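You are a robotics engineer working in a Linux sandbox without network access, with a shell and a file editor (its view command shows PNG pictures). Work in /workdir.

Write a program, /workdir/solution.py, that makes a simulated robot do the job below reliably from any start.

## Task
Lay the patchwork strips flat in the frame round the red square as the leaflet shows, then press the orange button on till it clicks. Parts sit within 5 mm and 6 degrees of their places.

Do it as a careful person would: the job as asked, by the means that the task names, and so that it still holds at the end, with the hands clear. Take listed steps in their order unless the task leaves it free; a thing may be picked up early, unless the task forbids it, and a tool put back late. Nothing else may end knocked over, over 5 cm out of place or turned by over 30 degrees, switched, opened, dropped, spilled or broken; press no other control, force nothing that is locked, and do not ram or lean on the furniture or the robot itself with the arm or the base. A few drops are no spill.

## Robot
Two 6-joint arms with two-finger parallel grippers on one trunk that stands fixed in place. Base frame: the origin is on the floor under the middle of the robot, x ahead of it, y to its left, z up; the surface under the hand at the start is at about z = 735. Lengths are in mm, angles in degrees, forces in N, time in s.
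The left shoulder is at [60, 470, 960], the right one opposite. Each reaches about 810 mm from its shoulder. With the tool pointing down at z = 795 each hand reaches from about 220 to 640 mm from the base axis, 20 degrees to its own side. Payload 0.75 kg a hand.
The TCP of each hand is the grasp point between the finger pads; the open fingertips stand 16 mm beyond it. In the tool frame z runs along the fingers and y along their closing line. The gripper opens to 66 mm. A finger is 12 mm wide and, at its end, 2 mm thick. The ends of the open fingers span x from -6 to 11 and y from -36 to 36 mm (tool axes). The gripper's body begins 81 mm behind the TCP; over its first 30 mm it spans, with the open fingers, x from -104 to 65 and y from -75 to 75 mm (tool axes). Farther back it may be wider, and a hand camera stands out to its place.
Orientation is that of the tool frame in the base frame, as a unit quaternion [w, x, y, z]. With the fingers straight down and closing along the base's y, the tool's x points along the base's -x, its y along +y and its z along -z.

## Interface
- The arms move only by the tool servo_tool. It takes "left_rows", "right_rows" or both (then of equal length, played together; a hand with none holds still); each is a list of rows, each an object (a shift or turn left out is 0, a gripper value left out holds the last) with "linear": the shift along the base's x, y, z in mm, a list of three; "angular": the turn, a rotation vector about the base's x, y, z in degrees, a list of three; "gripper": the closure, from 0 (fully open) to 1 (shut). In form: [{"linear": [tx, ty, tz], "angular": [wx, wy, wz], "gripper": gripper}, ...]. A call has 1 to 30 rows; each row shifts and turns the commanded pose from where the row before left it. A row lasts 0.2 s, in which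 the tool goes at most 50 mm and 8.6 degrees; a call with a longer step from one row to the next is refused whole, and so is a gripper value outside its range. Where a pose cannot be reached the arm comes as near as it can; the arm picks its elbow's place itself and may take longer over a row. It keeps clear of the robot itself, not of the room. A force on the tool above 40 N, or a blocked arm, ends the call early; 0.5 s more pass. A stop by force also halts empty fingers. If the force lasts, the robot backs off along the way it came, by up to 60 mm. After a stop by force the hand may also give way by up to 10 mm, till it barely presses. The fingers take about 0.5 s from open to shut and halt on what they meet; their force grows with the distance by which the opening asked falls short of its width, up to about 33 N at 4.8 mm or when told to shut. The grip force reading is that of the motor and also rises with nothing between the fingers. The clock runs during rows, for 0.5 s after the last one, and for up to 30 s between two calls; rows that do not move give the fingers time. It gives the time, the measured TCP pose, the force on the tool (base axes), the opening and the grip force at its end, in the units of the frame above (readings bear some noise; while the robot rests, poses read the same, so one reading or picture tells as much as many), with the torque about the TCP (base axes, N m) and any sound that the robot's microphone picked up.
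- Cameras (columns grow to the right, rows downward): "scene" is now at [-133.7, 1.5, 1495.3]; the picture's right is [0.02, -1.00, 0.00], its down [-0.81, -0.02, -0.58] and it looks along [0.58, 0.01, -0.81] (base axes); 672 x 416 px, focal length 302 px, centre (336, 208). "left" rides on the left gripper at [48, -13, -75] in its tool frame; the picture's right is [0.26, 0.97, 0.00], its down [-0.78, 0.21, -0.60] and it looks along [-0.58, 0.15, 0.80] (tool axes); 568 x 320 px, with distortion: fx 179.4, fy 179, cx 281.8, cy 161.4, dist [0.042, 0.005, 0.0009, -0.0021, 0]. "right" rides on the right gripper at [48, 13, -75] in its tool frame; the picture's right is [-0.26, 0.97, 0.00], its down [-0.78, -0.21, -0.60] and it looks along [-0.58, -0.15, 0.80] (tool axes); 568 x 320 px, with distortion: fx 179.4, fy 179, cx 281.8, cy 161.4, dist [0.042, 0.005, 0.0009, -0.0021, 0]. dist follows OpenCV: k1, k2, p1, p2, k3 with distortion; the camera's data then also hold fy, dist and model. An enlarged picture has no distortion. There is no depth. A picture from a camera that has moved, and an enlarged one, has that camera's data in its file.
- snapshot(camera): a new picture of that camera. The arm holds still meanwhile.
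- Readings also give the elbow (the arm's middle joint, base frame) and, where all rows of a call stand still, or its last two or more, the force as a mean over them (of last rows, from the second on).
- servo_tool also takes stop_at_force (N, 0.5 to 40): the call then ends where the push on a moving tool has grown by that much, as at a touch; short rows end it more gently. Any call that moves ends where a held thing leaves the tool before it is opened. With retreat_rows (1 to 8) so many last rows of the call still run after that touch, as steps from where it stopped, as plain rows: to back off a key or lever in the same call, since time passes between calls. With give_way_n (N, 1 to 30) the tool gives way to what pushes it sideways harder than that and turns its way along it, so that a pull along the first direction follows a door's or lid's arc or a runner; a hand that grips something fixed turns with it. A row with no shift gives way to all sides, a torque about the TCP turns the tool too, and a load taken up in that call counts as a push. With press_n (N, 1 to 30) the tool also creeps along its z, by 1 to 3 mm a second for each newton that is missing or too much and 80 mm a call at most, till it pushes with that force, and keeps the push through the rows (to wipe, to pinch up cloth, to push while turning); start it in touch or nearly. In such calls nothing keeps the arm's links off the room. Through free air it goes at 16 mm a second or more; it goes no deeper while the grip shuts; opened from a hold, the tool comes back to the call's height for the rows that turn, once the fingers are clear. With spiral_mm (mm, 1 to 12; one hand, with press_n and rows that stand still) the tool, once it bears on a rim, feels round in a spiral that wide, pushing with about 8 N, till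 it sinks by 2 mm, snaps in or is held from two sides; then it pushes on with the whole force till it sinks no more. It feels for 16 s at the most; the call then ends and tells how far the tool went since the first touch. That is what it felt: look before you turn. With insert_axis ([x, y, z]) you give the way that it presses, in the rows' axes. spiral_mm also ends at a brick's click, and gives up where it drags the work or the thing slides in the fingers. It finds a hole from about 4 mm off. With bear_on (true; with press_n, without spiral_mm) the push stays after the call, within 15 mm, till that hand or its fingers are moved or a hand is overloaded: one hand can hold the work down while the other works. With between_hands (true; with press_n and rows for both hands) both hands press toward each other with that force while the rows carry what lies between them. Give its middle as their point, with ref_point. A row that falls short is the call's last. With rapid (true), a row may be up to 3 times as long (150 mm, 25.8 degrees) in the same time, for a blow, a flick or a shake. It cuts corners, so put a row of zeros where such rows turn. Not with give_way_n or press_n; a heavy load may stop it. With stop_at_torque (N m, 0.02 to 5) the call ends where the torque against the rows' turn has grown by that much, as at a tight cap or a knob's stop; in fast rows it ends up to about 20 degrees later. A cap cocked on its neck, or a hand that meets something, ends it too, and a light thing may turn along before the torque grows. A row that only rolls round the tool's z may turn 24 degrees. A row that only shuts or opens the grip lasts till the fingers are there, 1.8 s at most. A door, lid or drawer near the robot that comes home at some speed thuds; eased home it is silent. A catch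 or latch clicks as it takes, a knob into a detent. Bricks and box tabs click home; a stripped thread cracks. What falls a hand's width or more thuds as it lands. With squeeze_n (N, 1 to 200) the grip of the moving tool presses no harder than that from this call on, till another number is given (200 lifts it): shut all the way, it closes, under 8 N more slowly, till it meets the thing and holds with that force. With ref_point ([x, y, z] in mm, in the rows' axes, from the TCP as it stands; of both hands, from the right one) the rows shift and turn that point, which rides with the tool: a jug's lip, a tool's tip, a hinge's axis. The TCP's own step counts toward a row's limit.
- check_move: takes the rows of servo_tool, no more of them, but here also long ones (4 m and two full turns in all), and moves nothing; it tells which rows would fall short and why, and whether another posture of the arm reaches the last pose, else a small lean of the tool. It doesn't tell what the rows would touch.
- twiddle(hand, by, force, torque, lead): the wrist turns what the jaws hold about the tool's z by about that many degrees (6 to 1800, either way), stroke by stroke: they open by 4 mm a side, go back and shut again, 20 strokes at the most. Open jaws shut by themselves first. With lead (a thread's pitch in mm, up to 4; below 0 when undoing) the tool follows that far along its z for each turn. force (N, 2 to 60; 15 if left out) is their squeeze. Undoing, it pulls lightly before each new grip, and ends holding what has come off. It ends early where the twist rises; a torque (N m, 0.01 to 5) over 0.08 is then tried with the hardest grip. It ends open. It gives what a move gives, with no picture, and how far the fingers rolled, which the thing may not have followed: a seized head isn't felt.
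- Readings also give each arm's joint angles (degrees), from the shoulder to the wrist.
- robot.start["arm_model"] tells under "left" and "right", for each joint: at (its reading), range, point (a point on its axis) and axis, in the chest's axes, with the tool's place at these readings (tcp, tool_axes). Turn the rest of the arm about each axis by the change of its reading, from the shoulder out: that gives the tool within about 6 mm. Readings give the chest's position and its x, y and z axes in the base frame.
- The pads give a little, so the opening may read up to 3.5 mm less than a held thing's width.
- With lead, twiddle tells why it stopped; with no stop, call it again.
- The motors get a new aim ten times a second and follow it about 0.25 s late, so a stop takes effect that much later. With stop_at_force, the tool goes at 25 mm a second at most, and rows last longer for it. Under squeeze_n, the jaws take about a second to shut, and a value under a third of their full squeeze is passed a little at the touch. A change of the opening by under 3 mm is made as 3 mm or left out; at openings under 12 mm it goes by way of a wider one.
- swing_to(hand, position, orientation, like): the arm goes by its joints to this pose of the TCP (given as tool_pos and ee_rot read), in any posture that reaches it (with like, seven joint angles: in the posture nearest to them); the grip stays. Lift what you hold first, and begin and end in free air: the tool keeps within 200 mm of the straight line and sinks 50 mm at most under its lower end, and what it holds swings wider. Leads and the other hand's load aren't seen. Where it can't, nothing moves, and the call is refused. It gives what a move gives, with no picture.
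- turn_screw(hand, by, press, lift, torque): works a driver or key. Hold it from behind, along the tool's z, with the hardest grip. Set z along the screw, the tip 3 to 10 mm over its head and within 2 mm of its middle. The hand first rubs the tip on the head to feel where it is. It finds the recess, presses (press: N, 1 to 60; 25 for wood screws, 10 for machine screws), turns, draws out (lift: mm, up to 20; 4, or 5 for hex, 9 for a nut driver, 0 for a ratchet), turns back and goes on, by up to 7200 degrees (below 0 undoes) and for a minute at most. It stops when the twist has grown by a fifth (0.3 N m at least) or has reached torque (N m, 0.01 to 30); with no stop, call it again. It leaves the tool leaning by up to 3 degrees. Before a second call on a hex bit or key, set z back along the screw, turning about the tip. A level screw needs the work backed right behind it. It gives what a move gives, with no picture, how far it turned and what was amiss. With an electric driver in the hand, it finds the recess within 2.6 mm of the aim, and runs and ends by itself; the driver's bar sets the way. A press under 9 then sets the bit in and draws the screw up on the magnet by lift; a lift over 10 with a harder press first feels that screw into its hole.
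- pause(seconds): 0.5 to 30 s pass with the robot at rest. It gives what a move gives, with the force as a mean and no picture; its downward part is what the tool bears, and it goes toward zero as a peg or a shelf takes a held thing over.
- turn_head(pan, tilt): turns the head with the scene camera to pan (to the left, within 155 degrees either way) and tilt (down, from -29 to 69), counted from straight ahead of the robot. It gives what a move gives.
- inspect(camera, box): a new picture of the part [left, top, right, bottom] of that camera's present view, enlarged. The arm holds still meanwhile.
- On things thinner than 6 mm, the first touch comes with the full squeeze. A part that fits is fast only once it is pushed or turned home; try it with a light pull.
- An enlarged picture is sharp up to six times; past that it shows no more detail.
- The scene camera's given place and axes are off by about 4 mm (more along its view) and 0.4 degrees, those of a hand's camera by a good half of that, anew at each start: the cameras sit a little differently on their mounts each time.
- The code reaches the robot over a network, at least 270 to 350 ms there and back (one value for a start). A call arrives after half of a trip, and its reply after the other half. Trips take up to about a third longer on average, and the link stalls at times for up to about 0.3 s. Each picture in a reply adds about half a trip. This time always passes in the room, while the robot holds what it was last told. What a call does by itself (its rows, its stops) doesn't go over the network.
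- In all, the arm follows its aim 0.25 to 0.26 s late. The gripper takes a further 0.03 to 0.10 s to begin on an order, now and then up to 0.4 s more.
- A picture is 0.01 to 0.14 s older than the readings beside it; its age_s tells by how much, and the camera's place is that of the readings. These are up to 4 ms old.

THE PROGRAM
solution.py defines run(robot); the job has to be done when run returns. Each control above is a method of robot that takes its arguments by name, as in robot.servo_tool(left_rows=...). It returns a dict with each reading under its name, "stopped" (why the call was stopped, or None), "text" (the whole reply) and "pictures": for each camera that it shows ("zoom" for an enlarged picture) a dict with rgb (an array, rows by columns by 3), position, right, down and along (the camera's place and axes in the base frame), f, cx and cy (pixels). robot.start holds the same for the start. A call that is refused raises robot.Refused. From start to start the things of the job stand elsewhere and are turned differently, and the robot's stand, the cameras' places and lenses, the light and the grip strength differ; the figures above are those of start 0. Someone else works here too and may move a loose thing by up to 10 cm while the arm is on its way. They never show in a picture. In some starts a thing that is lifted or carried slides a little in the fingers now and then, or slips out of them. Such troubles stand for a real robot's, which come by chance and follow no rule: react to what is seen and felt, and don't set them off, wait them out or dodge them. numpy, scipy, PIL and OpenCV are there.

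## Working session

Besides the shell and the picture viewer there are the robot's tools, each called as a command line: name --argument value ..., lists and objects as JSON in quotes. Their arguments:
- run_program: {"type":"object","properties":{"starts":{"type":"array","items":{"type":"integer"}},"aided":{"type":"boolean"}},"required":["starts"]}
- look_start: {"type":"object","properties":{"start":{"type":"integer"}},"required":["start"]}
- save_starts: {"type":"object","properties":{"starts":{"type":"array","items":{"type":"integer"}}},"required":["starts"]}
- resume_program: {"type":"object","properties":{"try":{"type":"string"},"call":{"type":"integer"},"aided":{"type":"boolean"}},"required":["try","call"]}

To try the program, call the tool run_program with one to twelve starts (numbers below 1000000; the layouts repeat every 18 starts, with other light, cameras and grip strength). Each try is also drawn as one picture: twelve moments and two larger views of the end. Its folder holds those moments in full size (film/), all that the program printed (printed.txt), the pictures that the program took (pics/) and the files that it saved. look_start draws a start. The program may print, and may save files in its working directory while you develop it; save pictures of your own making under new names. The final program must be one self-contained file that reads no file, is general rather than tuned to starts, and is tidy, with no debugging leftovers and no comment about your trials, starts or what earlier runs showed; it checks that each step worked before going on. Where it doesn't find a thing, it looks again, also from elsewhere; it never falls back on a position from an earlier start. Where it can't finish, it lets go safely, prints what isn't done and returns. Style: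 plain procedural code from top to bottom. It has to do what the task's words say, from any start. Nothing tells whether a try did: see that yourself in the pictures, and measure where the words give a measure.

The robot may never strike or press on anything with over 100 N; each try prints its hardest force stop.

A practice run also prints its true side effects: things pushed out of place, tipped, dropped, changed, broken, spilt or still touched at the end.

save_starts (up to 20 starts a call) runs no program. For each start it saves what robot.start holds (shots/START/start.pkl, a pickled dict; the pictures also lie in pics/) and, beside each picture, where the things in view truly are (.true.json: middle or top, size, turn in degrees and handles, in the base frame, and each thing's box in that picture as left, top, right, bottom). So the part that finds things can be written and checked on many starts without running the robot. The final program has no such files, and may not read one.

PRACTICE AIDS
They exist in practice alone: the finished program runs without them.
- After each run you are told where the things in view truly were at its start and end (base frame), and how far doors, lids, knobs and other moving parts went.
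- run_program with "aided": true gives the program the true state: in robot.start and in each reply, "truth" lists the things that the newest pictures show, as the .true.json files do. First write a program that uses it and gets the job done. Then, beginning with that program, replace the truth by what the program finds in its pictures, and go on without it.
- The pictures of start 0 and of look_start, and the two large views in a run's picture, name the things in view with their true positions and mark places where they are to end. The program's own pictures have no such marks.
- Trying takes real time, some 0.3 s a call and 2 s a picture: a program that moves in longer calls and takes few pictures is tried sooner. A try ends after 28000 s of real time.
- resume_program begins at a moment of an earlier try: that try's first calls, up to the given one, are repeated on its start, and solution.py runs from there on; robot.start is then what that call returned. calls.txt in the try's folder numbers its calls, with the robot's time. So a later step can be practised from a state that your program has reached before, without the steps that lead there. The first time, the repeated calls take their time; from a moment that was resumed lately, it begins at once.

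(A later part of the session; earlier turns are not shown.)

```bash
cd /workdir && cat src/c_survey.py src/d_motion.py
```

```text
# ---------------------------------------------------------------- finding things on the table

CELL = 2.5             # mm per cell of the plan view


def flat_spread(shift_mm, turn_deg):
    return np.diag([shift_mm, shift_mm, 0.0, 0.0, 0.0, turn_deg])


def own_spread(pose, shifts, turns):
    """A spread given in the axes of the pose."""
    return np.kron(np.eye(2), pose[:3, :3]) @ np.diag([*shifts, *turns])


def recentred(spread, pose, origin):
    """A spread of twists about the pose's origin, written as twists about another."""
    return np.r_[spread[:3] + np.cross(np.radians(spread[3:].T), origin - pose[:3, 3]).T, spread[3:]]


def plan_view(views):
    """The table from above: place, tint and fine texture of each cell."""
    fine = np.mgrid[190:880:CELL / 2, -680:680:CELL / 2, MAT_Z + 8:MAT_Z + 9][..., 0].transpose(1, 2, 0)
    colours = np.full(fine.shape, np.nan, np.float32)
    for view in views:
        colours = np.where(np.isnan(colours), colours_at(view, fine), colours)
    seen = ndimage.binary_erosion(np.isfinite(colours[..., 0]), iterations=4)
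    colours = np.nan_to_num(colours)
    light = ndimage.gaussian_filter(tint(colours)[..., 2], 0.5)
    detail = ndimage.uniform_filter(abs(light - ndimage.median_filter(light, 7)), 3)
    detail = ndimage.median_filter(detail[::2, ::2], 5)
    grain = np.percentile(detail[seen[::2, ::2]], 25)
    texture = (detail - 1.3 * grain) / (0.006 + 0.7 * grain)
    tints = tint(cv2.GaussianBlur(colours, (0, 0), 1.3))[::2, ::2]
    tints[..., :2] -= views[0]["grey"]
    return {"points": fine[::2, ::2], "tints": tints, "texture": texture, "seen": seen[::2, ::2]}


def filled(values, known):
    """The values, with the nearest known one in each cell that is not known."""
    return values[tuple(ndimage.distance_transform_edt(~known, return_distances=False, return_indices=True))]


def likeness(plan, colour):
    """How much each cell looks like the colour, be it paled by bright light or deepened by shade."""
    tints, own = plan["tints"][..., :2], np.array(TINTS[colour])
    size = np.linalg.norm(own)
    if size == 0:
        return bell(np.linalg.norm(tints, axis=-1), 0.11) * plan["seen"]
    share = tints @ own / size ** 2
    aside = np.linalg.norm(tints - share[..., None] * own, axis=-1)
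    return bell(aside, 0.04 + 0.14 * size) * ramp(share, 0.25, 0.65) * ramp(share, 2.0, 1.45) * plan["seen"]


def best_matches(plan, evidence, patches, yaws, count=1, bonus=0.0):
    """Poses at which a pattern of weighted patches (x, y, length, width, weight) fits the evidence best."""
    radius = int(max(np.hypot(abs(x) + a / 2, abs(y) + b / 2) for x, y, a, b, _ in patches) / CELL) + 1
    cells = np.mgrid[-radius:radius + 1, -radius:radius + 1, 0:1][..., 0].transpose(1, 2, 0) * CELL
    scores = []
    for yaw in yaws:
        local = apply(turn(z=-yaw), cells)
        kernel = np.zeros(local.shape[:2])
        for x, y, a, b, weight in patches:
            patch = ramp((abs(local[..., :2] - [x, y]) - [a / 2, b / 2]).max(-1), CELL / 2, -CELL / 2)
            kernel += weight * patch / patch.sum()
        scores.append(cv2.filter2D(evidence.astype(np.float32), -1, kernel))
    score, yaw = np.max(scores, 0) + bonus, np.array(yaws)[np.argmax(scores, 0)]
    found = []
    for _ in range(count):
        at = np.unravel_index(score.argmax(), score.shape)
        found.append((score[at], shift(*plan["points"][at][:2], MAT_Z) @ turn(z=yaw[at])))
        score[np.linalg.norm(plan["points"] - plan["points"][at], axis=-1) < 22] = -9
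    return found


def find_mat(views, plan, bodies):
    """Finds the dark mat, and returns the correction of the scene camera that its known shape gives."""
    mat, (a, b) = bodies["mat"], MAT
    light = filled(plan["tints"][..., 2], plan["seen"])
    contrast = np.clip(light - ndimage.gaussian_filter(light, 6), -0.06, 0.06)
    border = [patch for side in (-1, 1) for out in (-1, 1) for patch in
              ((side * (a / 2 + 7 * out), 0, 12, b, out), (0, side * (b / 2 + 7 * out), a, 12, out))]
    cut_off = abs(plan["points"][..., 1]) + b / 2 > plan["points"][0, -1, 1]
    pose = best_matches(plan, contrast, border, np.arange(-12, 12.1, 1.0), bonus=-1.0 * cut_off)[0][1]
    mat["pose"] = on_level(views[0], pose @ shift(z=8), MAT_Z)
    fit = fit_body(views, mat, [], flat_spread(5, 0.6))
    mat.update(pose=fit["pose"], sure=True)
    eye, spread = views[0]["pose"][:3, 3], np.diag([4, 4, 5, 0.3, 0.3, 0.3])
    slide = recentred(flat_spread(2, 0.2), mat["pose"], eye)
    unknowns, trusts = fit_edges([(view, mat, np.c_[-spread, slide]) for view in views], [], eye)
    mat["pose"] = about(eye, slide @ unknowns[6:]) @ mat["pose"]
    return about(eye, spread @ unknowns[:6]), support(trusts)


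def mat_grey(view, bodies):
    """The tint of the bare mat in a picture, or None if too little of it shows."""
    points = apply(bodies["mat"]["pose"], np.mgrid[-170:171:10, -430:431:10, 0:1].reshape(3, -1).T)
    points = points[np.isfinite(colours_at(view, points)[:, 0])]
    if bodies["frame"]["pose"] is not None:
        points = points[beyond(bodies["frame"], OUTER, points) > 10]
    points = points[~hidden(view["pose"][:3, 3], points, located(bodies) + view["covers"])]
    return np.median(tint(colours_at(view, points)), 0)[:2] if len(points) > 60 else None


def find_frame(views, plan, bodies):
    frame = bodies["frame"]
    walls = [patch for side in (-1, 1) for patch in
             ((side * 108, 0, 14, 230, 0.25), (0, side * 108, 230, 14, 0.25),
              (side * 135, 0, 12, 230, -0.15), (0, side * 130, 230, 12, -0.15))]
    off_mat = beyond(bodies["mat"], MAT / 2, plan["points"]) > 0
    _, pose = best_matches(plan, likeness(plan, "brown"), walls, np.arange(-44, 45, 2), bonus=-1.0 * off_mat)[0]
    fit = fit_body(views, dict(frame, pose=pose), [], flat_spread(4, 1.5))
    return fit["pose"] if fit["support"] > 0.3 else None


def find_leaflet(plan, bodies):
    """The foot of the leaflet, by the two dark drawings in its lowest row."""
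    behind = apply(inverse(bodies["mat"]["pose"]), plan["points"])[..., 0] - MAT[0] / 2
    light = plan["tints"][..., 2]
    dark = ramp(ndimage.maximum_filter(light, (1, 45)) - light, 0.3, 0.7) * plan["seen"] * (behind > 0)
    pattern = [(65, 0, 70, 85, 1), (60, -136, 70, 70, 1), (12, -65, 18, 220, -0.8),
               (65, -72, 70, 35, -0.5), (65, 60, 70, 16, -0.3), (60, -195, 70, 20, -0.4)]
    return best_matches(plan, dark, pattern, np.arange(-16, 17, 2), bonus=-1.0 * (behind < 0))[0][1] @ shift(z=-6)


def on_level(view, pose, z):
    """The pose slid along the line of sight to the height z."""
    sight = pose[:3, 3] - view["pose"][:3, 3]
    return shift(*sight * (z - pose[2, 3]) / sight[2]) @ pose


def ground_height(bodies, point):
    if beyond(bodies["frame"], INNER, point) < 0:
        return MAT_Z + FLOOR
    return MAT_Z if beyond(bodies["mat"], MAT / 2, point) < 0 else TABLE_Z


def loose_spread(view, piece, pose):
    """What one picture leaves open about a piece that may lean on something."""
    tip = min(8, 450 / piece["size"][0])
    spread = own_spread(pose, [2.5, 2.5, 0], [10, tip, tip / 2 + 1])
    spread[:3, 2] = 5 * unit(pose[:3, 3] - view["pose"][:3, 3])
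    return spread


def corners_of(piece, pose):
    return apply(pose, corners(-piece["size"] / 2, piece["size"] / 2))


def lies_level(bodies, piece, pose):
    """Whether a piece can lie flat there, and does not hang over the mat's edge or reach into something."""
    edge = beyond(bodies["mat"], MAT / 2, np.r_[corners_of(piece, pose), [pose[:3, 3]]])
    rim = np.mgrid[-0.5:0.51:0.05, -0.5:0.51:0.5, -0.4:-0.3].reshape(3, -1).T * (piece["size"] - 1)
    tipping = edge[-1] > -4 and edge.min() < 3
    return not tipping and clearance(apply(pose, rim), located(bodies, but=piece)).min() > -2.5


def fit_lying(views, piece, pose, bodies):
    """Fits a piece near pose as lying flat, and failing that as lying aslant."""
    others = located(bodies, but=piece)
    length, _, thick = piece["size"]
    level = shift(*pose[:3, 3]) @ turn(z=yaw_of(pose))
    level = on_level(views[0], level, ground_height(bodies, pose[:3, 3]) + thick / 2)
    flat = fit_body(views, dict(piece, pose=level), others,
                    own_spread(level, [4.5, 3, 0], [0, 0, 2 + 200 / length]))
    flat["sure"] = flat["support"] > 0.62 and lies_level(bodies, piece, flat["pose"])
    if flat["sure"] or piece["ring"] == 5:
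        return flat
    start = on_level(views[0], flat["pose"], level[2, 3] + 4)
    return dict(fit_body(views, dict(piece, pose=start), others, loose_spread(views[0], piece, start)), sure=False)


def tint_error(views, piece, pose, others):
    """How far the colour seen where the piece should be is from its own, in units of what is usual."""
    points = apply(pose, np.mgrid[-0.42:0.43:0.06, -0.25:0.26:0.125, 0.2:0.3].reshape(3, -1).T * piece["size"])
    own, errors = np.array(TINTS[piece["colour"]]), []
    for view in views:
        colours = colours_at(view, points)
        colours[hidden(view["pose"][:3, 3], points + [0, 0, 5], others + view["covers"])] = np.nan
        tints = tint(colours.reshape(-1, 5, 3).mean(1))[:, :2] - view["grey"]
        errors += [e for e in np.linalg.norm(tints - own, axis=1) if np.isfinite(e)]
    return np.mean(errors) / (0.09 + 0.3 * np.linalg.norm(own)) if errors else 0.0


def find_piece(views, plan, bodies, piece):
    """Searches all the table that other things do not cover; returns the best fit or None."""
    others = located(bodies, but=piece)
    length, width, _ = piece["size"]
    evidence = likeness(plan, piece["colour"])
    local = apply(inverse(bodies["mat"]["pose"]), plan["points"])
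    off_mat = beyond(bodies["mat"], MAT / 2, plan["points"])
    covered = np.zeros(evidence.shape, np.uint8)
    for body in others:
        for solid in body["solids"] if body["name"] != "mat" else []:
            shadow = [on_level(views[0], shift(*p), MAT_Z + 8)[:2, 3] for p in apply(body["pose"], solid["points"])]
            cells = np.rint((shadow - plan["points"][0, 0, :2]) / CELL).astype(np.int32)
            cv2.fillConvexPoly(covered, cv2.convexHull(cells[:, ::-1].copy()), 1)
    if piece["colour"] in ("white", "cream"):
        on_wood = beyond(bodies["frame"], OUTER, plan["points"]) < 0
        bare = (off_mat < -7) & ~on_wood
        woven = ramp(plan["texture"] - on_wood, 0.3, 1.3)
        light = plan["tints"][..., 2]
        plain = bare & plan["seen"] & ~ndimage.binary_dilation(covered, iterations=4)
        usual = ndimage.median_filter(filled(light, plain), footprint=(np.indices((41, 41)) % 5).sum(0) == 0)
        evidence *= np.where(bare, ramp(light - usual, 0.15, 0.4) * (0.5 + 0.5 * woven), woven)
    evidence = evidence * (1 - covered)
    pattern = [(0, 0, length - 2, width - 2, 1)] + [patch for side in (-1, 1) for patch in (
        (side * (length / 2 + 13), 0, 8, width - 4, -0.3), (0, side * (width / 2 + 15), length, 6, -0.25))]
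    bonus = -0.15 * ramp(off_mat, 0, 100) - 1.0 * ((off_mat > 140) | (local[..., 0] < -MAT[0] / 2 - 30))
    fits = []
    matches = best_matches(plan, evidence, pattern, np.arange(0, 360 / piece["turns"], 5), 3, bonus)
    for score, pose in matches:
        if score > max(0.15, matches[0][0] - 0.3):
            fit = fit_lying(views, piece, pose @ shift(z=8), bodies)
            fit["merit"] = fit["support"] + 0.5 * score - 0.2 * tint_error(views, piece, fit["pose"], others)
            fit["score"] = score  # dev
            fits.append(fit)
    best = max(fits, key=lambda fit: fit["merit"], default=None)
    if best: best["all"] = sorted([round(f["merit"], 2) for f in fits])  # dev
    return best if best and best["merit"] > 0.45 else None


# ---------------------------------------------------------------- moving the arms

UPPER_ARM = np.hypot(60.0, 300.0)
CRANK = np.degrees(np.arctan2(60.0, 300.0))
FOREARM = 300.0
HAND = 199.8
DOWN = np.diag([-1.0, 1.0, -1.0, 1.0])
WIDEST = 66.0

# Joint angles within which the arm is at ease, and those it is not to be asked to pass.
EASY = np.array([[-150, -60, 56, -120, 30, -140], [150, 55, 150, 120, 105, 140]])
LIMITS = np.array([[-170, -95, 36, -165, 12, -165], [170, 67, 170, 165, 120, 165]])

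# A joint rests short of its aim by its sag, and by its friction against the way it came.
FRICTION = np.array([0.14, 1.15, 0.42, 0.12, 0.15, 0.15])
SAG_SPREAD = np.array([0.3, 0.7, 0.7, 0.7, 1.5, 0.5])


class Setback(Exception):
    """A step did not go as planned; the arms withdraw and the table is looked over again."""


def joint_angles(arm, poses):
    """Joint angles for an array of tool poses, with the elbow up; out of reach the arm is straight."""
    wrist = poses[..., :3, 3] - HAND * poses[..., :3, 2] - arm["shoulder"]
    far = np.linalg.norm(wrist, axis=-1)
    waist = np.arctan2(wrist[..., 1], wrist[..., 0])
    bend = np.arccos(np.clip((far ** 2 - UPPER_ARM ** 2 - FOREARM ** 2) / (2 * UPPER_ARM * FOREARM), -1, 1))
    lift = np.arccos(wrist[..., 2] / far) - np.arctan2(FOREARM * np.sin(bend), UPPER_ARM + FOREARM * np.cos(bend))
    side = np.stack([-np.sin(waist), np.cos(waist), 0 * waist], -1)
    along = np.cross(side, Z) * np.sin(lift + bend)[..., None] + Z * np.cos(lift + bend)[..., None]
    M = np.stack([np.cross(side, along), side, along], -2) @ poses[..., :3, :3]
    angles = [waist, lift, bend, np.arctan2(M[..., 1, 2], M[..., 0, 2]),
              np.arccos(np.clip(M[..., 2, 2], -1, 1)), np.arctan2(M[..., 2, 1], -M[..., 2, 0])]
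    return np.degrees(np.stack(angles, -1)) + [0, -CRANK, CRANK, 0, 0, 0]


def tool_pose(arm, q):
    elbow = shift(*arm["shoulder"]) @ turn(z=q[0]) @ turn(y=q[1]) @ shift(60, 0, 300) @ turn(y=q[2])
    return elbow @ shift(z=FOREARM) @ turn(z=q[3]) @ turn(y=q[4]) @ turn(z=q[5]) @ shift(z=HAND)


def take_readings(arm, reply):
    w, x, y, z = reply[arm["name"] + "_ee_rot"]
    arm["read"] = shift(*reply[arm["name"] + "_tool_pos"])
    arm["read"][:3, :3] = Rotation.from_quat([x, y, z, w]).as_matrix()
    arm["opening"] = reply[arm["name"] + "_opening"]
    arm["force"] = np.array(reply[arm["name"] + "_contact_force"])
    arm["clicks"] += "click" in reply.get("text", "").lower()


def forget_lag(arm):
    """Starts afresh from the pose that is read, when the commanded one is not known."""
    arm["command"] = arm["read"]
    arm["lag"] = np.c_[np.zeros(6), FRICTION]
    arm["doubt"] = np.array([np.diag([sag + friction, 0.25 * friction]) ** 2
                             for sag, friction in zip(SAG_SPREAD, FRICTION)])


def make_arm(robot, name, side):
    arm = {"robot": robot, "name": name, "side": side, "shoulder": np.array([60.0, 470.0 * side, 960.0]),
           "sightings": [], "grey": np.zeros(2), "held": None, "clicks": 0}
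    take_readings(arm, robot.start)
    arm["given camera"] = arm["camera"] = inverse(arm["read"]) @ as_view(robot.start["pictures"][name])["pose"]
    forget_lag(arm)
    return arm


def send(arm, commands, opening=None, **options):
    """Plays commanded poses as rows."""
    rows = []
    for command in commands:
        twist = twist_between(arm["command"], command)
        parts = int(max(np.linalg.norm(twist[:3]) / 49, np.linalg.norm(twist[3:]) / 8.5)) + 1
        rows += [{"linear": (twist[:3] / parts).tolist(), "angular": (twist[3:] / parts).tolist()}] * parts
        arm["command"] = command
    if opening is not None:
        rows[0] = dict(rows[0], gripper=float(np.clip(1 - opening / WIDEST, 0, 1)))
    for first in range(0, len(rows), 30):
        reply = arm["robot"].servo_tool(**{arm["name"] + "_rows": rows[first:first + 30]}, **options)
        take_readings(arm, reply)
        if reply["stopped"]:
            forget_lag(arm)
            raise Setback(reply["stopped"])


def learn_lag(arm, way, seen, travel):
    """Kalman update of each joint's sag and friction from how far it stayed behind."""
    for j in range(6):
        drift = min(travel / 60, 1.0) * np.array([0.4 * SAG_SPREAD[j], 0.08 * FRICTION[j]]) + [0.04, 0.003]
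        doubt = arm["doubt"][j] + np.diag(drift ** 2)
        if abs(way[j]) == 1:
            row = np.array([1.0, way[j]])
            gain = doubt @ row / (row @ doubt @ row + 0.14 ** 2)
            arm["lag"][j] += gain * (seen[j] - row @ arm["lag"][j])
            doubt = doubt - np.outer(gain, row @ doubt)
        arm["doubt"][j] = doubt
    arm["lag"][:, 1] = np.clip(arm["lag"][:, 1], 0.2 * FRICTION, 2.5 * FRICTION)


def follow(arm, poses, opening=None, free=True):
    """Leads the read pose through poses, aiming each joint past its goal by its lag."""
    q = joint_angles(arm, np.array([arm["read"], *poses]))
    way, aims = np.zeros(6), []
    for before, after in zip(q, q[1:]):
        way = np.clip(way + (after - before) / 0.08, -1, 1)
        aims.append(after + arm["lag"][:, 0] + arm["lag"][:, 1] * way)
    relaxed = q[-1] + arm["lag"][:, 0]
    send(arm, [tool_pose(arm, aim) for aim in aims + 3 * aims[-1:] + [relaxed]], opening)
    if free:
        learn_lag(arm, way, aims[-1] - joint_angles(arm, arm["read"]), np.linalg.norm(q[-1] - q[0]))


def line(start, end, step):
    twist = twist_between(start, end)
    count = int(max(np.linalg.norm(twist[:3]) / step, np.linalg.norm(twist[3:]) / 6, 1)) + 1
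    return [moved(start, twist * (k + 1) / count) for k in range(count)]


def error_near(arm, pose):
    """The twist from the read to the true tool pose, by the sightings of the hand in like postures."""
    if not arm["sightings"]:
        return np.zeros(6)
    twists = np.array([twist for _, twist in arm["sightings"]])
    apart = np.array([np.linalg.norm(twist_between(seen, pose) * [1, 1, 1, 3, 3, 1]) for seen, _ in arm["sightings"]])
    return twists[-1] if apart[-1] < 60 else np.average(twists, 0, (50 + apart) ** -4.0)


def true_pose(arm):
    return moved(arm["read"], error_near(arm, arm["read"]))


def strain(q):
    """How near joint angles are to their limits: 0 at ease, 1 at the limits."""
    return np.maximum((q[..., None, :] - EASY) / (LIMITS - EASY), 0).max((-1, -2))


def go_straight(arm, goal, step=8.0, within=99.0, opening=None, free=True):
    """Moves the tool along a line, and corrects a few times till it is within so many millimetres."""
    target = moved(goal, -error_near(arm, arm["read"]))
    if strain(joint_angles(arm, target)) > 1.6:
        raise Setback("out of reach")
    for _ in range(5):
        follow(arm, line(arm["read"], target, step), opening, free)
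        miss = twist_between(target, arm["read"])
        note("      miss", miss)  # dev
        if np.linalg.norm(miss) < within:
            break
        within *= 1.15


def set_fingers(arm, opening):
    send(arm, [arm["command"]] * 3, opening)


def as_numbers(pose):
    """Place, yaw, pitch and roll of a tool pose, counted from pointing down."""
    return np.r_[pose[:3, 3], Rotation.from_matrix((pose @ DOWN)[:3, :3]).as_euler("ZYX", degrees=True)]


def as_poses(numbers):
    poses = np.tile(np.eye(4), (len(numbers), 1, 1))
    poses[:, :3, :3] = Rotation.from_euler("ZYX", numbers[:, 3:], degrees=True).as_matrix()
    poses[:, :3, 3] = numbers[:, :3]
    return poses @ DOWN


def points_at(poses, points):
    """The points as each of an array of poses carries them."""
    return points @ poses[..., :3, :3].swapaxes(-1, -2) + poses[..., None, :3, 3]


def routes(start, end, stops):
    """Ways from start to end: turning either way round, on the move or at one of the stops."""
    for laps in (-1, 0, 1):
        last = end + [0, 0, 0, 360 * laps, 0, 0]
        if abs(last[3] - start[3]) < 345:
            yield [start, last]
            for stop in [start[:2], end[:2], *stops]:
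                for shares in ((0.5, 0.5), (0.1, 0.9)):
                    yield [start, *(np.r_[stop, (start + share * (last - start))[2:]] for share in shares), last]


def travel(job, arm, goal, opening=None):
    """Goes from one pose above the table to another by the shortest way that the arm can follow."""
    mat, points = job["bodies"]["mat"], gripper_points(arm["opening"])
    load = np.zeros((1, 3))
    if arm["held"]:
        points, load = np.r_[points, corners_of(arm["held"], arm["grip"])], arm["grip"][None, :3, 3]
    errors = error_near(arm, arm["read"]), error_near(arm, goal)
    stops = [[x, y * arm["side"]] for x in (340, 410, 480, 550) for y in (120, 220, 320)]
    ways = []
    for route in routes(as_numbers(true_pose(arm)), as_numbers(goal), stops):
        counts = [int(max(np.linalg.norm((b - a)[:3]) / 32, np.linalg.norm((b - a)[3:]) / 7.5)) + 1
                  for a, b in zip(route, route[1:])]
        poses = as_poses(np.concatenate([np.linspace(a, b, n + 1)[1:] for a, b, n in zip(route, route[1:], counts)]))
        q = joint_angles(arm, moved(poses, np.mean(errors, 0)))
        faults = (ramp(strain(q), 1.0, 1.6).sum() + (abs(np.diff(q, axis=0)) > 30).sum()
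                  + ramp(clearance(points_at(poses, points), [job["bodies"]["leaflet"]]).min(1), 10, -10).sum())
        brink = ramp(apply(inverse(mat["pose"]), points_at(poses, load))[..., 0] + MAT[0] / 2, 40, 0).sum()
        ways.append((len(poses) + 100 * faults + 3 * brink * bool(arm["held"]), faults, poses))
    _, faults, poses = min(ways, key=lambda way: way[0])
    note("    travel", len(poses), faults)  # dev
    if faults > 3 and goal[2, 3] < MAT_Z + 200:
        raise Setback("no way there")
    follow(arm, [moved(pose, -error) for pose, error in zip(poses, np.linspace(*errors, len(poses) + 1)[1:])], opening)


def parking_pose(arm):
    return shift(220, 490 * arm["side"], 1070) @ DOWN
```

```bash
cd /workdir && cat src/e_look.py src/f_plan.py
```

```text
# ---------------------------------------------------------------- keeping track of the table and the hands


def arm_cover(arm):
    """The gripper and forearm, as a body that hides things from the scene camera."""
    tool, q = true_pose(arm), joint_angles(arm, arm["read"])
    forearm = apply(inverse(turn(z=q[3]) @ turn(y=q[4]) @ turn(z=q[5]) @ shift(z=HAND)),
                    corners([-30, -35, -FOREARM], [30, 35, 20]))
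    solids = [convex(points, 3.0, shortest=999) for points in [forearm, *(corners(*box) for box in GRIPPER_BOXES)]]
    return [{"name": "arm", "pose": tool, "solids": solids},
            {"name": "fingers", "pose": tool, "solids": finger_solids(arm["opening"], 1.5)}]


def zoom(job, point, factor):
    """An enlarged picture of the scene round a point."""
    scene = job["scene"]
    size = np.array(scene["rgb"].shape[1::-1])
    half = size / 2 / factor
    middle = np.clip(project(scene, point), half, size - half)
    reply = job["robot"].inspect(camera="scene", box=np.r_[middle - half, middle + half].astype(int).tolist())
    covers = [cover for arm in job["arms"] for cover in arm_cover(arm)]
    return dict(as_view(reply["pictures"]["zoom"]), pose=scene["pose"], grey=scene["grey"], covers=covers)


def hand_view(job, arm):
    """A picture of the hand's camera, placed where the hand is thought to be."""
    view = as_view(job["robot"].snapshot(camera=arm["name"])["pictures"][arm["name"]])
    arm["read"] = view["pose"] @ inverse(arm["given camera"])
    tool = true_pose(arm)
    if arm["held"]:
        arm["held"]["pose"] = tool @ arm["grip"]
    view.update(pose=tool @ arm["camera"], covers=arm_cover(arm)[1:])
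    grey = mat_grey(view, job["bodies"])
    arm["grey"] = view["grey"] = arm["grey"] if grey is None else grey
    return view


def fingertips(arm, pose):
    return {"name": "fingers", "colour": "grey", "pose": pose, "solids": fingertip_solids(arm["opening"])}


def place_of(bodies, piece):
    return bodies["frame"]["pose"] @ piece["place"]


def in_frame(bodies, piece):
    return piece["pose"] is not None and beyond(bodies["frame"], OUTER, piece["pose"][:3, 3]) < 0


def move_frame(job, pose):
    """Notes a new pose of the frame, and takes along what lies in it."""
    bodies = job["bodies"]
    change = pose @ inverse(bodies["frame"]["pose"])
    for piece in pieces(bodies):
        if in_frame(bodies, piece) and all(arm["held"] is not piece for arm in job["arms"]):
            piece["pose"] = change @ piece["pose"]
    bodies["frame"]["pose"] = pose


def track_frame(job, view, reach=2.0):
    """Follows a small shift of the frame; false if it is not there."""
    bodies = job["bodies"]
    fit = fit_body([view], bodies["frame"], located(bodies), flat_spread(reach, 0.35 * reach))
    note("    frame", twist_between(bodies["frame"]["pose"], fit["pose"])[[0, 1, 5]], fit["support"])  # dev
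    if fit["support"] > 0.42:
        move_frame(job, fit["pose"])
    return fit["support"] > 0.42


def locate_hand(job, arm, doubt, piece=None, guesses=None):
    """Looks with both cameras where the hand truly is, and with it a piece that it holds or is near.

    guesses(piece) lists the piece's possible poses as (pose, spread, favour). Returns the best of them, fitted.
    """
    bodies = job["bodies"]
    near = hand_view(job, arm)
    tool = true_pose(arm)
    origin = tool[:3, 3]
    at_frame = beyond(bodies["frame"], OUTER, origin) < 15
    far = zoom(job, bodies["frame"]["pose"][:3, 3] + 20 * Z if at_frame else origin - 25 * Z, 4.8)
    if at_frame and not track_frame(job, far):
        raise Setback("the frame is not where it was")
    hand, still = doubt * np.diag([2, 2, 2, 0.7, 0.7, 0.7]), np.zeros((6, 6))
    marks = [(near, body, np.c_[-hand, still]) for body in located(bodies, but=piece) if body["sure"]]
    marks.append((dict(far, covers=far["covers"][::2]), fingertips(arm, tool), np.c_[hand, still]))
    fits = []
    for number, (pose, spread, favour) in enumerate(guesses(piece) if piece else [(tool, still, 0)]):
        own = np.c_[hand if arm["held"] else still, recentred(spread, pose, origin)]
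        links = [(near, dict(piece, pose=pose), own - np.c_[hand, still]),
                 (far, dict(piece, pose=pose), own)] if piece else []
        unknowns, trusts = fit_edges(marks + links, located(bodies), origin)
        fits.append({"tool": moved(tool, hand @ unknowns[:6]), "pose": about(origin, own @ unknowns) @ pose,
                     "marks": support(trusts[:len(marks)]), "support": support(trusts[-2:]),
                     "favour": favour, "guess": number})
        fits[-1]["trusts"] = trusts  # dev
    best = max(fits, key=lambda fit: fit["support"] + 0.5 * fit["marks"] + fit["favour"])
    dev_look(job, arm, piece, tool, near, far, fits, best, len(marks))  # dev
    if piece and best["support"] < 0.3:
        raise Setback(f"the {piece['name']} is not where it should be")
    arm["sightings"].append((arm["read"], twist_between(arm["read"], best["tool"])))
    if piece:
        piece["pose"] = best["pose"]
    return best


def calibrate(job, arm):
    """Learns how the camera sits on the hand by the outline of the fingers, then where the hand truly is."""
    links = []
    for x, y, height, opening in ((0, 400, 200, 66), (-60, 300, 140, 45), (-40, 200, 110, 30)):
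        above = job["bodies"]["mat"]["pose"] @ shift(x, y * arm["side"], height)
        travel(job, arm, above @ turn(z=-50 * arm["side"]) @ DOWN, opening)
        view = dict(hand_view(job, arm), pose=arm["camera"], covers=[])
        links.append((view, fingertips(arm, np.eye(4)), -2.5 * np.eye(6, 3)))
    unknowns, trusts = fit_edges(links, [], 0 * X)
    note("mount", 2.5 * unknowns, support(trusts))  # dev
    arm["camera"] = shift(*2.5 * unknowns) @ arm["camera"]
    for doubt in (3.5, 2.0, 3.5, 2.0):
        if locate_hand(job, arm, doubt)["marks"] > 0.45 and doubt < 3:
            return
    arm["sightings"].clear()
    raise Setback(f"the {arm['name']} hand's camera does not show the table as expected")


def roll_of(pose):
    return np.degrees(np.arctan2(pose[2, 1], pose[2, 2]))


def flat_pose(bodies, piece, pose):
    x, y, _ = pose[:3, 3]
    return shift(x, y, ground_height(bodies, pose[:3, 3]) + piece["size"][2] / 2) @ turn(z=yaw_of(pose))


def rise_of(bodies, piece):
    """How far the piece's corners are, at most, from where they would be if it lay flat."""
    flat = flat_pose(bodies, piece, piece["pose"])
    return abs(corners_of(piece, piece["pose"]) - corners_of(piece, flat))[:, 2].max()


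def look_at_lying(job, arm, piece, doubt):
    """Finds out from two sides how a piece lies: flat, aslant or on its side."""
    bodies, length = job["bodies"], piece["size"][0]

    def guesses(piece):
        pose = piece["pose"]
        loose = own_spread(pose, [3, 3, 3.5], [10, min(8, 400 / length), 1 + 150 / length])
        found = [(flat_pose(bodies, piece, pose), flat_spread(2, 0.5 + 100 / length), 0.06), (pose, loose, 0)]
        if piece["turns"] == 2 and not piece["sure"]:
            found.append((pose @ turn(x=90), loose, -0.02))
        return found

    fit = locate_hand(job, arm, doubt, piece, guesses)
    if abs(roll_of(piece["pose"])) > 135:
        piece["pose"] = piece["pose"] @ turn(x=180)
    piece["sure"] = rise_of(bodies, piece) < 3
    if piece["sure"]:
        piece["pose"] = flat_pose(bodies, piece, piece["pose"])
    return fit


def look_at_held(job, arm, doubt):
    """Finds out where the hand is and how the piece sits in its fingers."""
    def guesses(piece):
        tool = true_pose(arm)
        pads = tool @ shift(3, 0, TIP - 3)
        spreads = own_spread(tool, [1.2, 0.6, 1.2], [1, 1, 0.4]), own_spread(tool, [6, 0.6, 4], [1, 6, 0.6])
        return [(piece["pose"], recentred(spread, pads, piece["pose"][:3, 3]), favour)
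                for spread, favour in zip(spreads, (0.06, 0))]

    fit = locate_hand(job, arm, doubt, arm["held"], guesses)
    arm["grip"] = inverse(fit["tool"]) @ fit["pose"]


def table_views(job):
    mat = job["bodies"]["mat"]["pose"]
    middle = shift(480, 0, MAT_Z) if mat is None else mat
    return [zoom(job, apply(middle, [0, y, 0]), 2.6) for y in (305, -305)]


def first_look(job):
    """Finds the mat and the leaflet, and learns the scene camera's true place and colour cast."""
    robot, bodies = job["robot"], job["bodies"]
    robot.turn_head(pan=0, tilt=50)
    job["scene"] = as_view(robot.snapshot(camera="scene")["pictures"]["scene"])
    views = table_views(job)
    plan = plan_view(views)
    grey = np.median(plan["tints"][plan["seen"]], 0)[:2]
    correction, agreement = find_mat([dict(view, grey=grey) for view in views], plan, bodies)
    note("mat", twist_between(job["scene"]["pose"], correction @ job["scene"]["pose"]), agreement)  # dev
    job["scene"]["pose"] = correction @ job["scene"]["pose"]
    job["scene"]["grey"] = np.mean([mat_grey(view, bodies) for view in views], 0)
    bodies["leaflet"]["pose"] = find_leaflet(plan, bodies)


def has_changed(plan, before, piece):
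    """Whether the spot where a piece lay looks different now."""
    spot = (beyond(piece, piece["size"][:2] / 2 + 3, plan["points"]) < 0) & plan["seen"] & before["seen"]
    change = (plan["tints"] - before["tints"])[spot] * [1, 1, 0.5]
    return not spot.any() or np.mean(np.linalg.norm(change, axis=1) > 0.09) > 0.04


def near_place(bodies, piece):
    """Whether the piece lies about in its place, so that a push will do to right it."""
    if piece["pose"] is None:
        return False
    off = inverse(place_of(bodies, piece)) @ piece["pose"]
    if piece["turns"] > 2:
        return np.linalg.norm(off[:3, 3]) < 9 and off[2, 2] > 0.9
    return np.linalg.norm(off[:3, 3]) < 16 and abs(off[0, 0]) > 0.97 and off[2, 2] > 0.8


def look_round(job):
    """Brings the poses of the frame and of all pieces up to date; those not found have none."""
    bodies, frame = job["bodies"], job["bodies"]["frame"]
    views = table_views(job)
    plan = plan_view(views)
    close = None if frame["pose"] is None else zoom(job, frame["pose"][:3, 3], 5.2)
    if close is None or not track_frame(job, close, 3.0):
        pose = find_frame(views, plan, bodies)
        if pose is None:
            raise Setback("the frame is not to be seen")
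        frame.update(sure=True, pose=pose if frame["pose"] is None else frame["pose"])
        move_frame(job, pose)
        close = zoom(job, pose[:3, 3], 5.2)
        track_frame(job, close)
    for piece in pieces(bodies):
        if near_place(bodies, piece):
            fit = fit_body([close], piece, located(bodies), flat_spread(1.5, 0.5 + 80 / piece["size"][0]))
            wrong = tint_error([close], piece, fit["pose"], located(bodies, but=piece))
            if fit["support"] < 0.5 or wrong > 0.6: note("  weak", piece["name"], fit["support"], wrong)  # dev
            piece["pose"] = fit["pose"] if fit["support"] - 0.2 * wrong > 0.1 else None
        elif piece["pose"] is not None and (piece.pop("handled", False) or has_changed(plan, job["plan"], piece)):
            piece["pose"] = None
    job["plan"] = plan
    search(views, plan, bodies)
    dev_round(job, close)  # dev


def search(views, plan, bodies):
    """Looks for the pieces whose poses are not known: the long ones first, and the pale ones last."""
    for piece in sorted(pieces(bodies), key=lambda p: (p["colour"] in ("white", "cream"), -p["size"][0])):
        fit = find_piece(views, plan, bodies, piece) if piece["pose"] is None else None
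        if fit:
            piece.update(pose=fit["pose"], sure=fit["sure"])
            note("  found", piece["name"], fit["pose"][:3, 3], fit["sure"], fit["support"], fit["all"])  # dev

# ---------------------------------------------------------------- choosing grips and resting spots

HIGH_GRIP = 7.0        # a strip is laid held this far down its sides, so the fingers stay above its neighbours
DEEP_GRIP = 11.5
REGRIP = 3.5           # what it costs to set a piece down on the way, against awkward grips
TIPPED = 40.0          # a strip let go at this roll falls flat
WORK_X = 415.0         # how far ahead both hands reach all of the frame


def grips_on(piece):
    """Ways to hold a piece: tool poses in its axes, whether they are fit for laying it, and their costs."""
    length, _, thick = piece["size"]
    strip = piece["turns"] == 2
    grips = []
    for depth in (HIGH_GRIP, DEEP_GRIP) if strip else (DEEP_GRIP,):
        room = min(length / 2 - 12, 36 if depth == HIGH_GRIP else 72) * strip
        for lean in range(-35, 50, 7):
            pose = turn(y=-lean) @ DOWN
            pads = apply(pose, [3, 0, TIP - 3])[0]
            lowest = apply(pose, finger_points(0, [0]))[..., 2].min()
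            for along in np.unique(np.clip(np.arange(-72, 73, 12), -room, room)):
                cost = 0.5 * (lean / 25) ** 2 + 0.5 * (along / 28) ** 2 + lean / 100
                cost = 0.6 * cost - 0.3 if strip and depth == DEEP_GRIP else cost
                for yaw in np.arange(0, 360, 360 / piece["turns"]):
                    grips.append((turn(z=yaw) @ shift(along - pads, 0, thick / 2 - depth - lowest) @ pose,
                                  depth == HIGH_GRIP or not strip, cost))
    return [np.array(column) for column in zip(*grips)]


def pose_cost(arm, poses, opening=0.0, obstacles=()):
    """How awkward each of an array of tool poses is for the arm, and how tight; infinite if impossible."""
    error = np.mean([twist for _, twist in arm["sightings"]], 0)
    cost = strain(joint_angles(arm, moved(poses, -error))) ** 2
    cost[cost > 1] = np.inf
    possible = np.isfinite(cost)
    if len(obstacles) and possible.any():
        points = points_at(poses[possible], gripper_points(opening))
        large = [body for body in obstacles if body["name"] in ("mat", "leaflet")]
        small = [body for body in obstacles if body["name"] not in ("mat", "leaflet")]
        room = clearance(points, small) - 8 * (gripper_points(opening)[:, 2] < -50)
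        tight = (np.maximum(3 - room.min(-1), 0) / 2.5) ** 2
        cost[possible] += np.where(clearance(points[:, 24:][:, 24:], large).min(-1) < 8, np.inf, tight)
    return cost


def opening_for(piece):
    return piece["size"][1] + (13 if piece["sure"] and piece["turns"] == 2 else 18)


def frame_goal(bodies):
    """Where the frame is to be drawn to for the work, as near as the mat allows."""
    frame = bodies["frame"]["pose"]
    room = (inverse(bodies["mat"]["pose"]) @ frame)[0, 3] + MAT[0] / 2 - OUTER + 12
    return frame @ shift(-np.clip(frame[0, 3] - WORK_X, 0, max(room, 0)))


def lane(start, end):
    """The space that the frame sweeps between two poses."""
    box = corners([-OUTER, -OUTER, -10], [OUTER, OUTER, 40])
    solid = convex(np.r_[apply(start, box), apply(end, box)], shortest=999)
    return {"name": "lane", "pose": np.eye(4), "solids": [solid]}


def free_spots(bodies, piece, keep_clear):
    """Poses at which the piece could lie flat with room round it, and how unwelcome each is."""
    mat, count = bodies["mat"], 30000
    random = np.random.default_rng(0)
    local = random.uniform([-MAT[0] / 2, -MAT[1] / 2 - 100, 0], [MAT[0] / 2 + 60, MAT[1] / 2 + 100, 0], (count, 3))
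    spots = as_poses(np.c_[apply(mat["pose"], local), random.uniform(0, 180, count), np.zeros((count, 2))]) @ DOWN
    half = piece["size"] / 2
    ends = points_at(spots, corners(-half, half)[::2])
    edge = beyond(mat, MAT / 2, ends)
    on_mat, on_table = edge.max(1) < -8, (edge.min(1) > 15) & (edge.max(1) < 110)
    on_table &= beyond(mat, MAT / 2, spots[:, :3, 3]) > 25
    spots[:, 2, 3] = np.where(on_mat, MAT_Z, TABLE_Z) + half[2]
    brink = apply(inverse(mat["pose"]), ends)[..., 0].min(1) + MAT[0] / 2
    usable = (on_mat | on_table) & (brink > 8)
    spots, cost = spots[usable], (1.0 * on_table + 0.5 * ramp(brink, 50, 0))[usable]
    spine = points_at(spots, np.linspace(-1, 1, int(half[0] / 8) + 1)[:, None] * (half[0] - half[1]) * X)
    room = clearance(spine, [b for b in located(bodies, but=piece) if b is not mat] + keep_clear).min(1)
    room = np.minimum(room, clearance(spine, [bodies["leaflet"]]).min(1) - 35) - 1.3 * half[1]
    spots, cost = spots[room > 15], (cost + ramp(room, 28, 12))[room > 15]
    # Only spots near the middle are in reach of both hands, so more of those are kept.
    kept = np.argsort((30 + abs(spots[:, 1, 3])) ** 2 * random.random(len(spots)))[:350]
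    return spots[kept], cost[kept]


def resting(piece):
    """The piece's pose without its roll about its own length."""
    return piece["pose"] @ turn(x=-roll_of(piece["pose"]))


def on_side(piece):
    return piece["turns"] == 2 and abs(roll_of(piece["pose"])) > 50


def quarter_roll(bodies, piece):
    """For a strip on its side, its roll by which it has tipped away from the mat's nearest edge; else 0."""
    sides = beyond(bodies["mat"], MAT / 2, apply(resting(piece), [Y, -Y]))
    return 0 if not on_side(piece) else -90 if sides[0] > sides[1] else 90


def plan_move(job, piece, frame_pose, keep_clear):
    """The first move on the best way of a piece to its place; with spaces to keep clear, a move out of them."""
    bodies, arms = job["bodies"], job["arms"]
    others, opening = located(bodies, but=piece), opening_for(piece)
    grips, fit_to_lay, grip_cost = grips_on(piece)
    flips = np.array([turn(z=yaw) for yaw in np.arange(0, 360, 360 / piece["turns"])])[:, None]
    roll = quarter_roll(bodies, piece)

    # The fingers may also come down aslant: the piece rolls square to them as they shut.
    slants = np.array([0, -8, 8, -16, 16, -24, 24])
    takes = np.array([turn(x=slant) @ grips for slant in slants])
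    take = np.array([pose_cost(arm, resting(piece) @ takes, opening, others) for arm in arms])
    take += (slants[:, None] / 12) ** 2 + grip_cost
    if piece["turns"] == 2:
        take[:, 1 if piece["sure"] or roll else 0:, fit_to_lay] = np.inf
        take[:, :, ~fit_to_lay] += 2 * bool(roll)
    place = frame_pose @ piece["place"]
    lay = np.array([pose_cost(arm, shift(z=8) @ place @ flips @ grips, opening, [bodies["mat"], bodies["leaflet"]])
                    for arm in arms])
    lay[:, :, ~fit_to_lay | (points_at(grips, gripper_points(0)[48:])[..., 2].min(1) < 22)] = np.inf

    options = []
    direct = take.min(1) + lay.min(1) + (np.inf if keep_clear or roll else 0)
    a, g = np.unravel_index(direct.argmin(), direct.shape)
    options.append((direct[a, g], a, g, "frame", piece["place"] @ flips[lay[a, :, g].argmin(), 0]))
    if direct.min() > REGRIP:
        spots, spot_cost = free_spots(bodies, piece, keep_clear)
        there = np.array([pose_cost(arm, spots[:, None] @ grips) for arm in arms]) + grip_cost
        onward = lay.min(1)[:, None]
        for _ in range(3):
            rest = spot_cost + REGRIP + (there + onward).min((0, 2))
            down = (there - grip_cost + rest[:, None]).min(1, initial=np.inf)
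            down = down.reshape(len(arms), -1, len(flips)).min(2).repeat(len(flips), 1)
            onward = np.minimum(onward, down[:, None])
        rest = np.minimum(rest, 50) + np.linalg.norm(spots[:, :3, 3] - piece["pose"][:3, 3], axis=1) / 400
        tipped = shift(z=4) @ turn(x=TIPPED * np.sign(roll)) if roll else np.eye(4)
        ends = spots[:, None] @ flips[:, 0] @ tipped
        for a, arm in enumerate(arms):
            chosen = np.argsort(take[a].min(0))[:np.isfinite(take[a].min(0)).sum()]
            tools = ends[:, :, None] @ turn(x=-roll) @ grips[chosen]
            total = take[a].min(0)[chosen] + rest[:, None, None] + np.zeros(tools.shape[:3])
            best = np.unravel_index(np.argsort(total + pose_cost(arm, tools), axis=None)[:1500], total.shape)
            totals = total[best] + pose_cost(arm, tools[best], opening, others)
            options += [(cost, a, chosen[k], "mat", inverse(bodies["mat"]["pose"]) @ ends[n, f])
                        for cost, n, f, k in sorted(zip(totals, *best))[:1]]
    cost, a, g, base, end = min(options, key=lambda option: option[0])
    note("PLAN", piece["name"], arms[a]["name"], base, "cost", cost, "direct", direct.min(), "grip", as_numbers(grips[g])[[0, 3, 4]], "slant", slants[take[a, :, g].argmin()], "roll", roll, (bodies[base]["pose"] @ end)[:2, 3])  # dev
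    if np.isinf(cost):
        raise Setback(f"the {piece['name']} is out of reach")
    return {"arm": arms[a], "take": takes[take[a, :, g].argmin(), g], "roll": roll, "base": bodies[base], "end": end}
```

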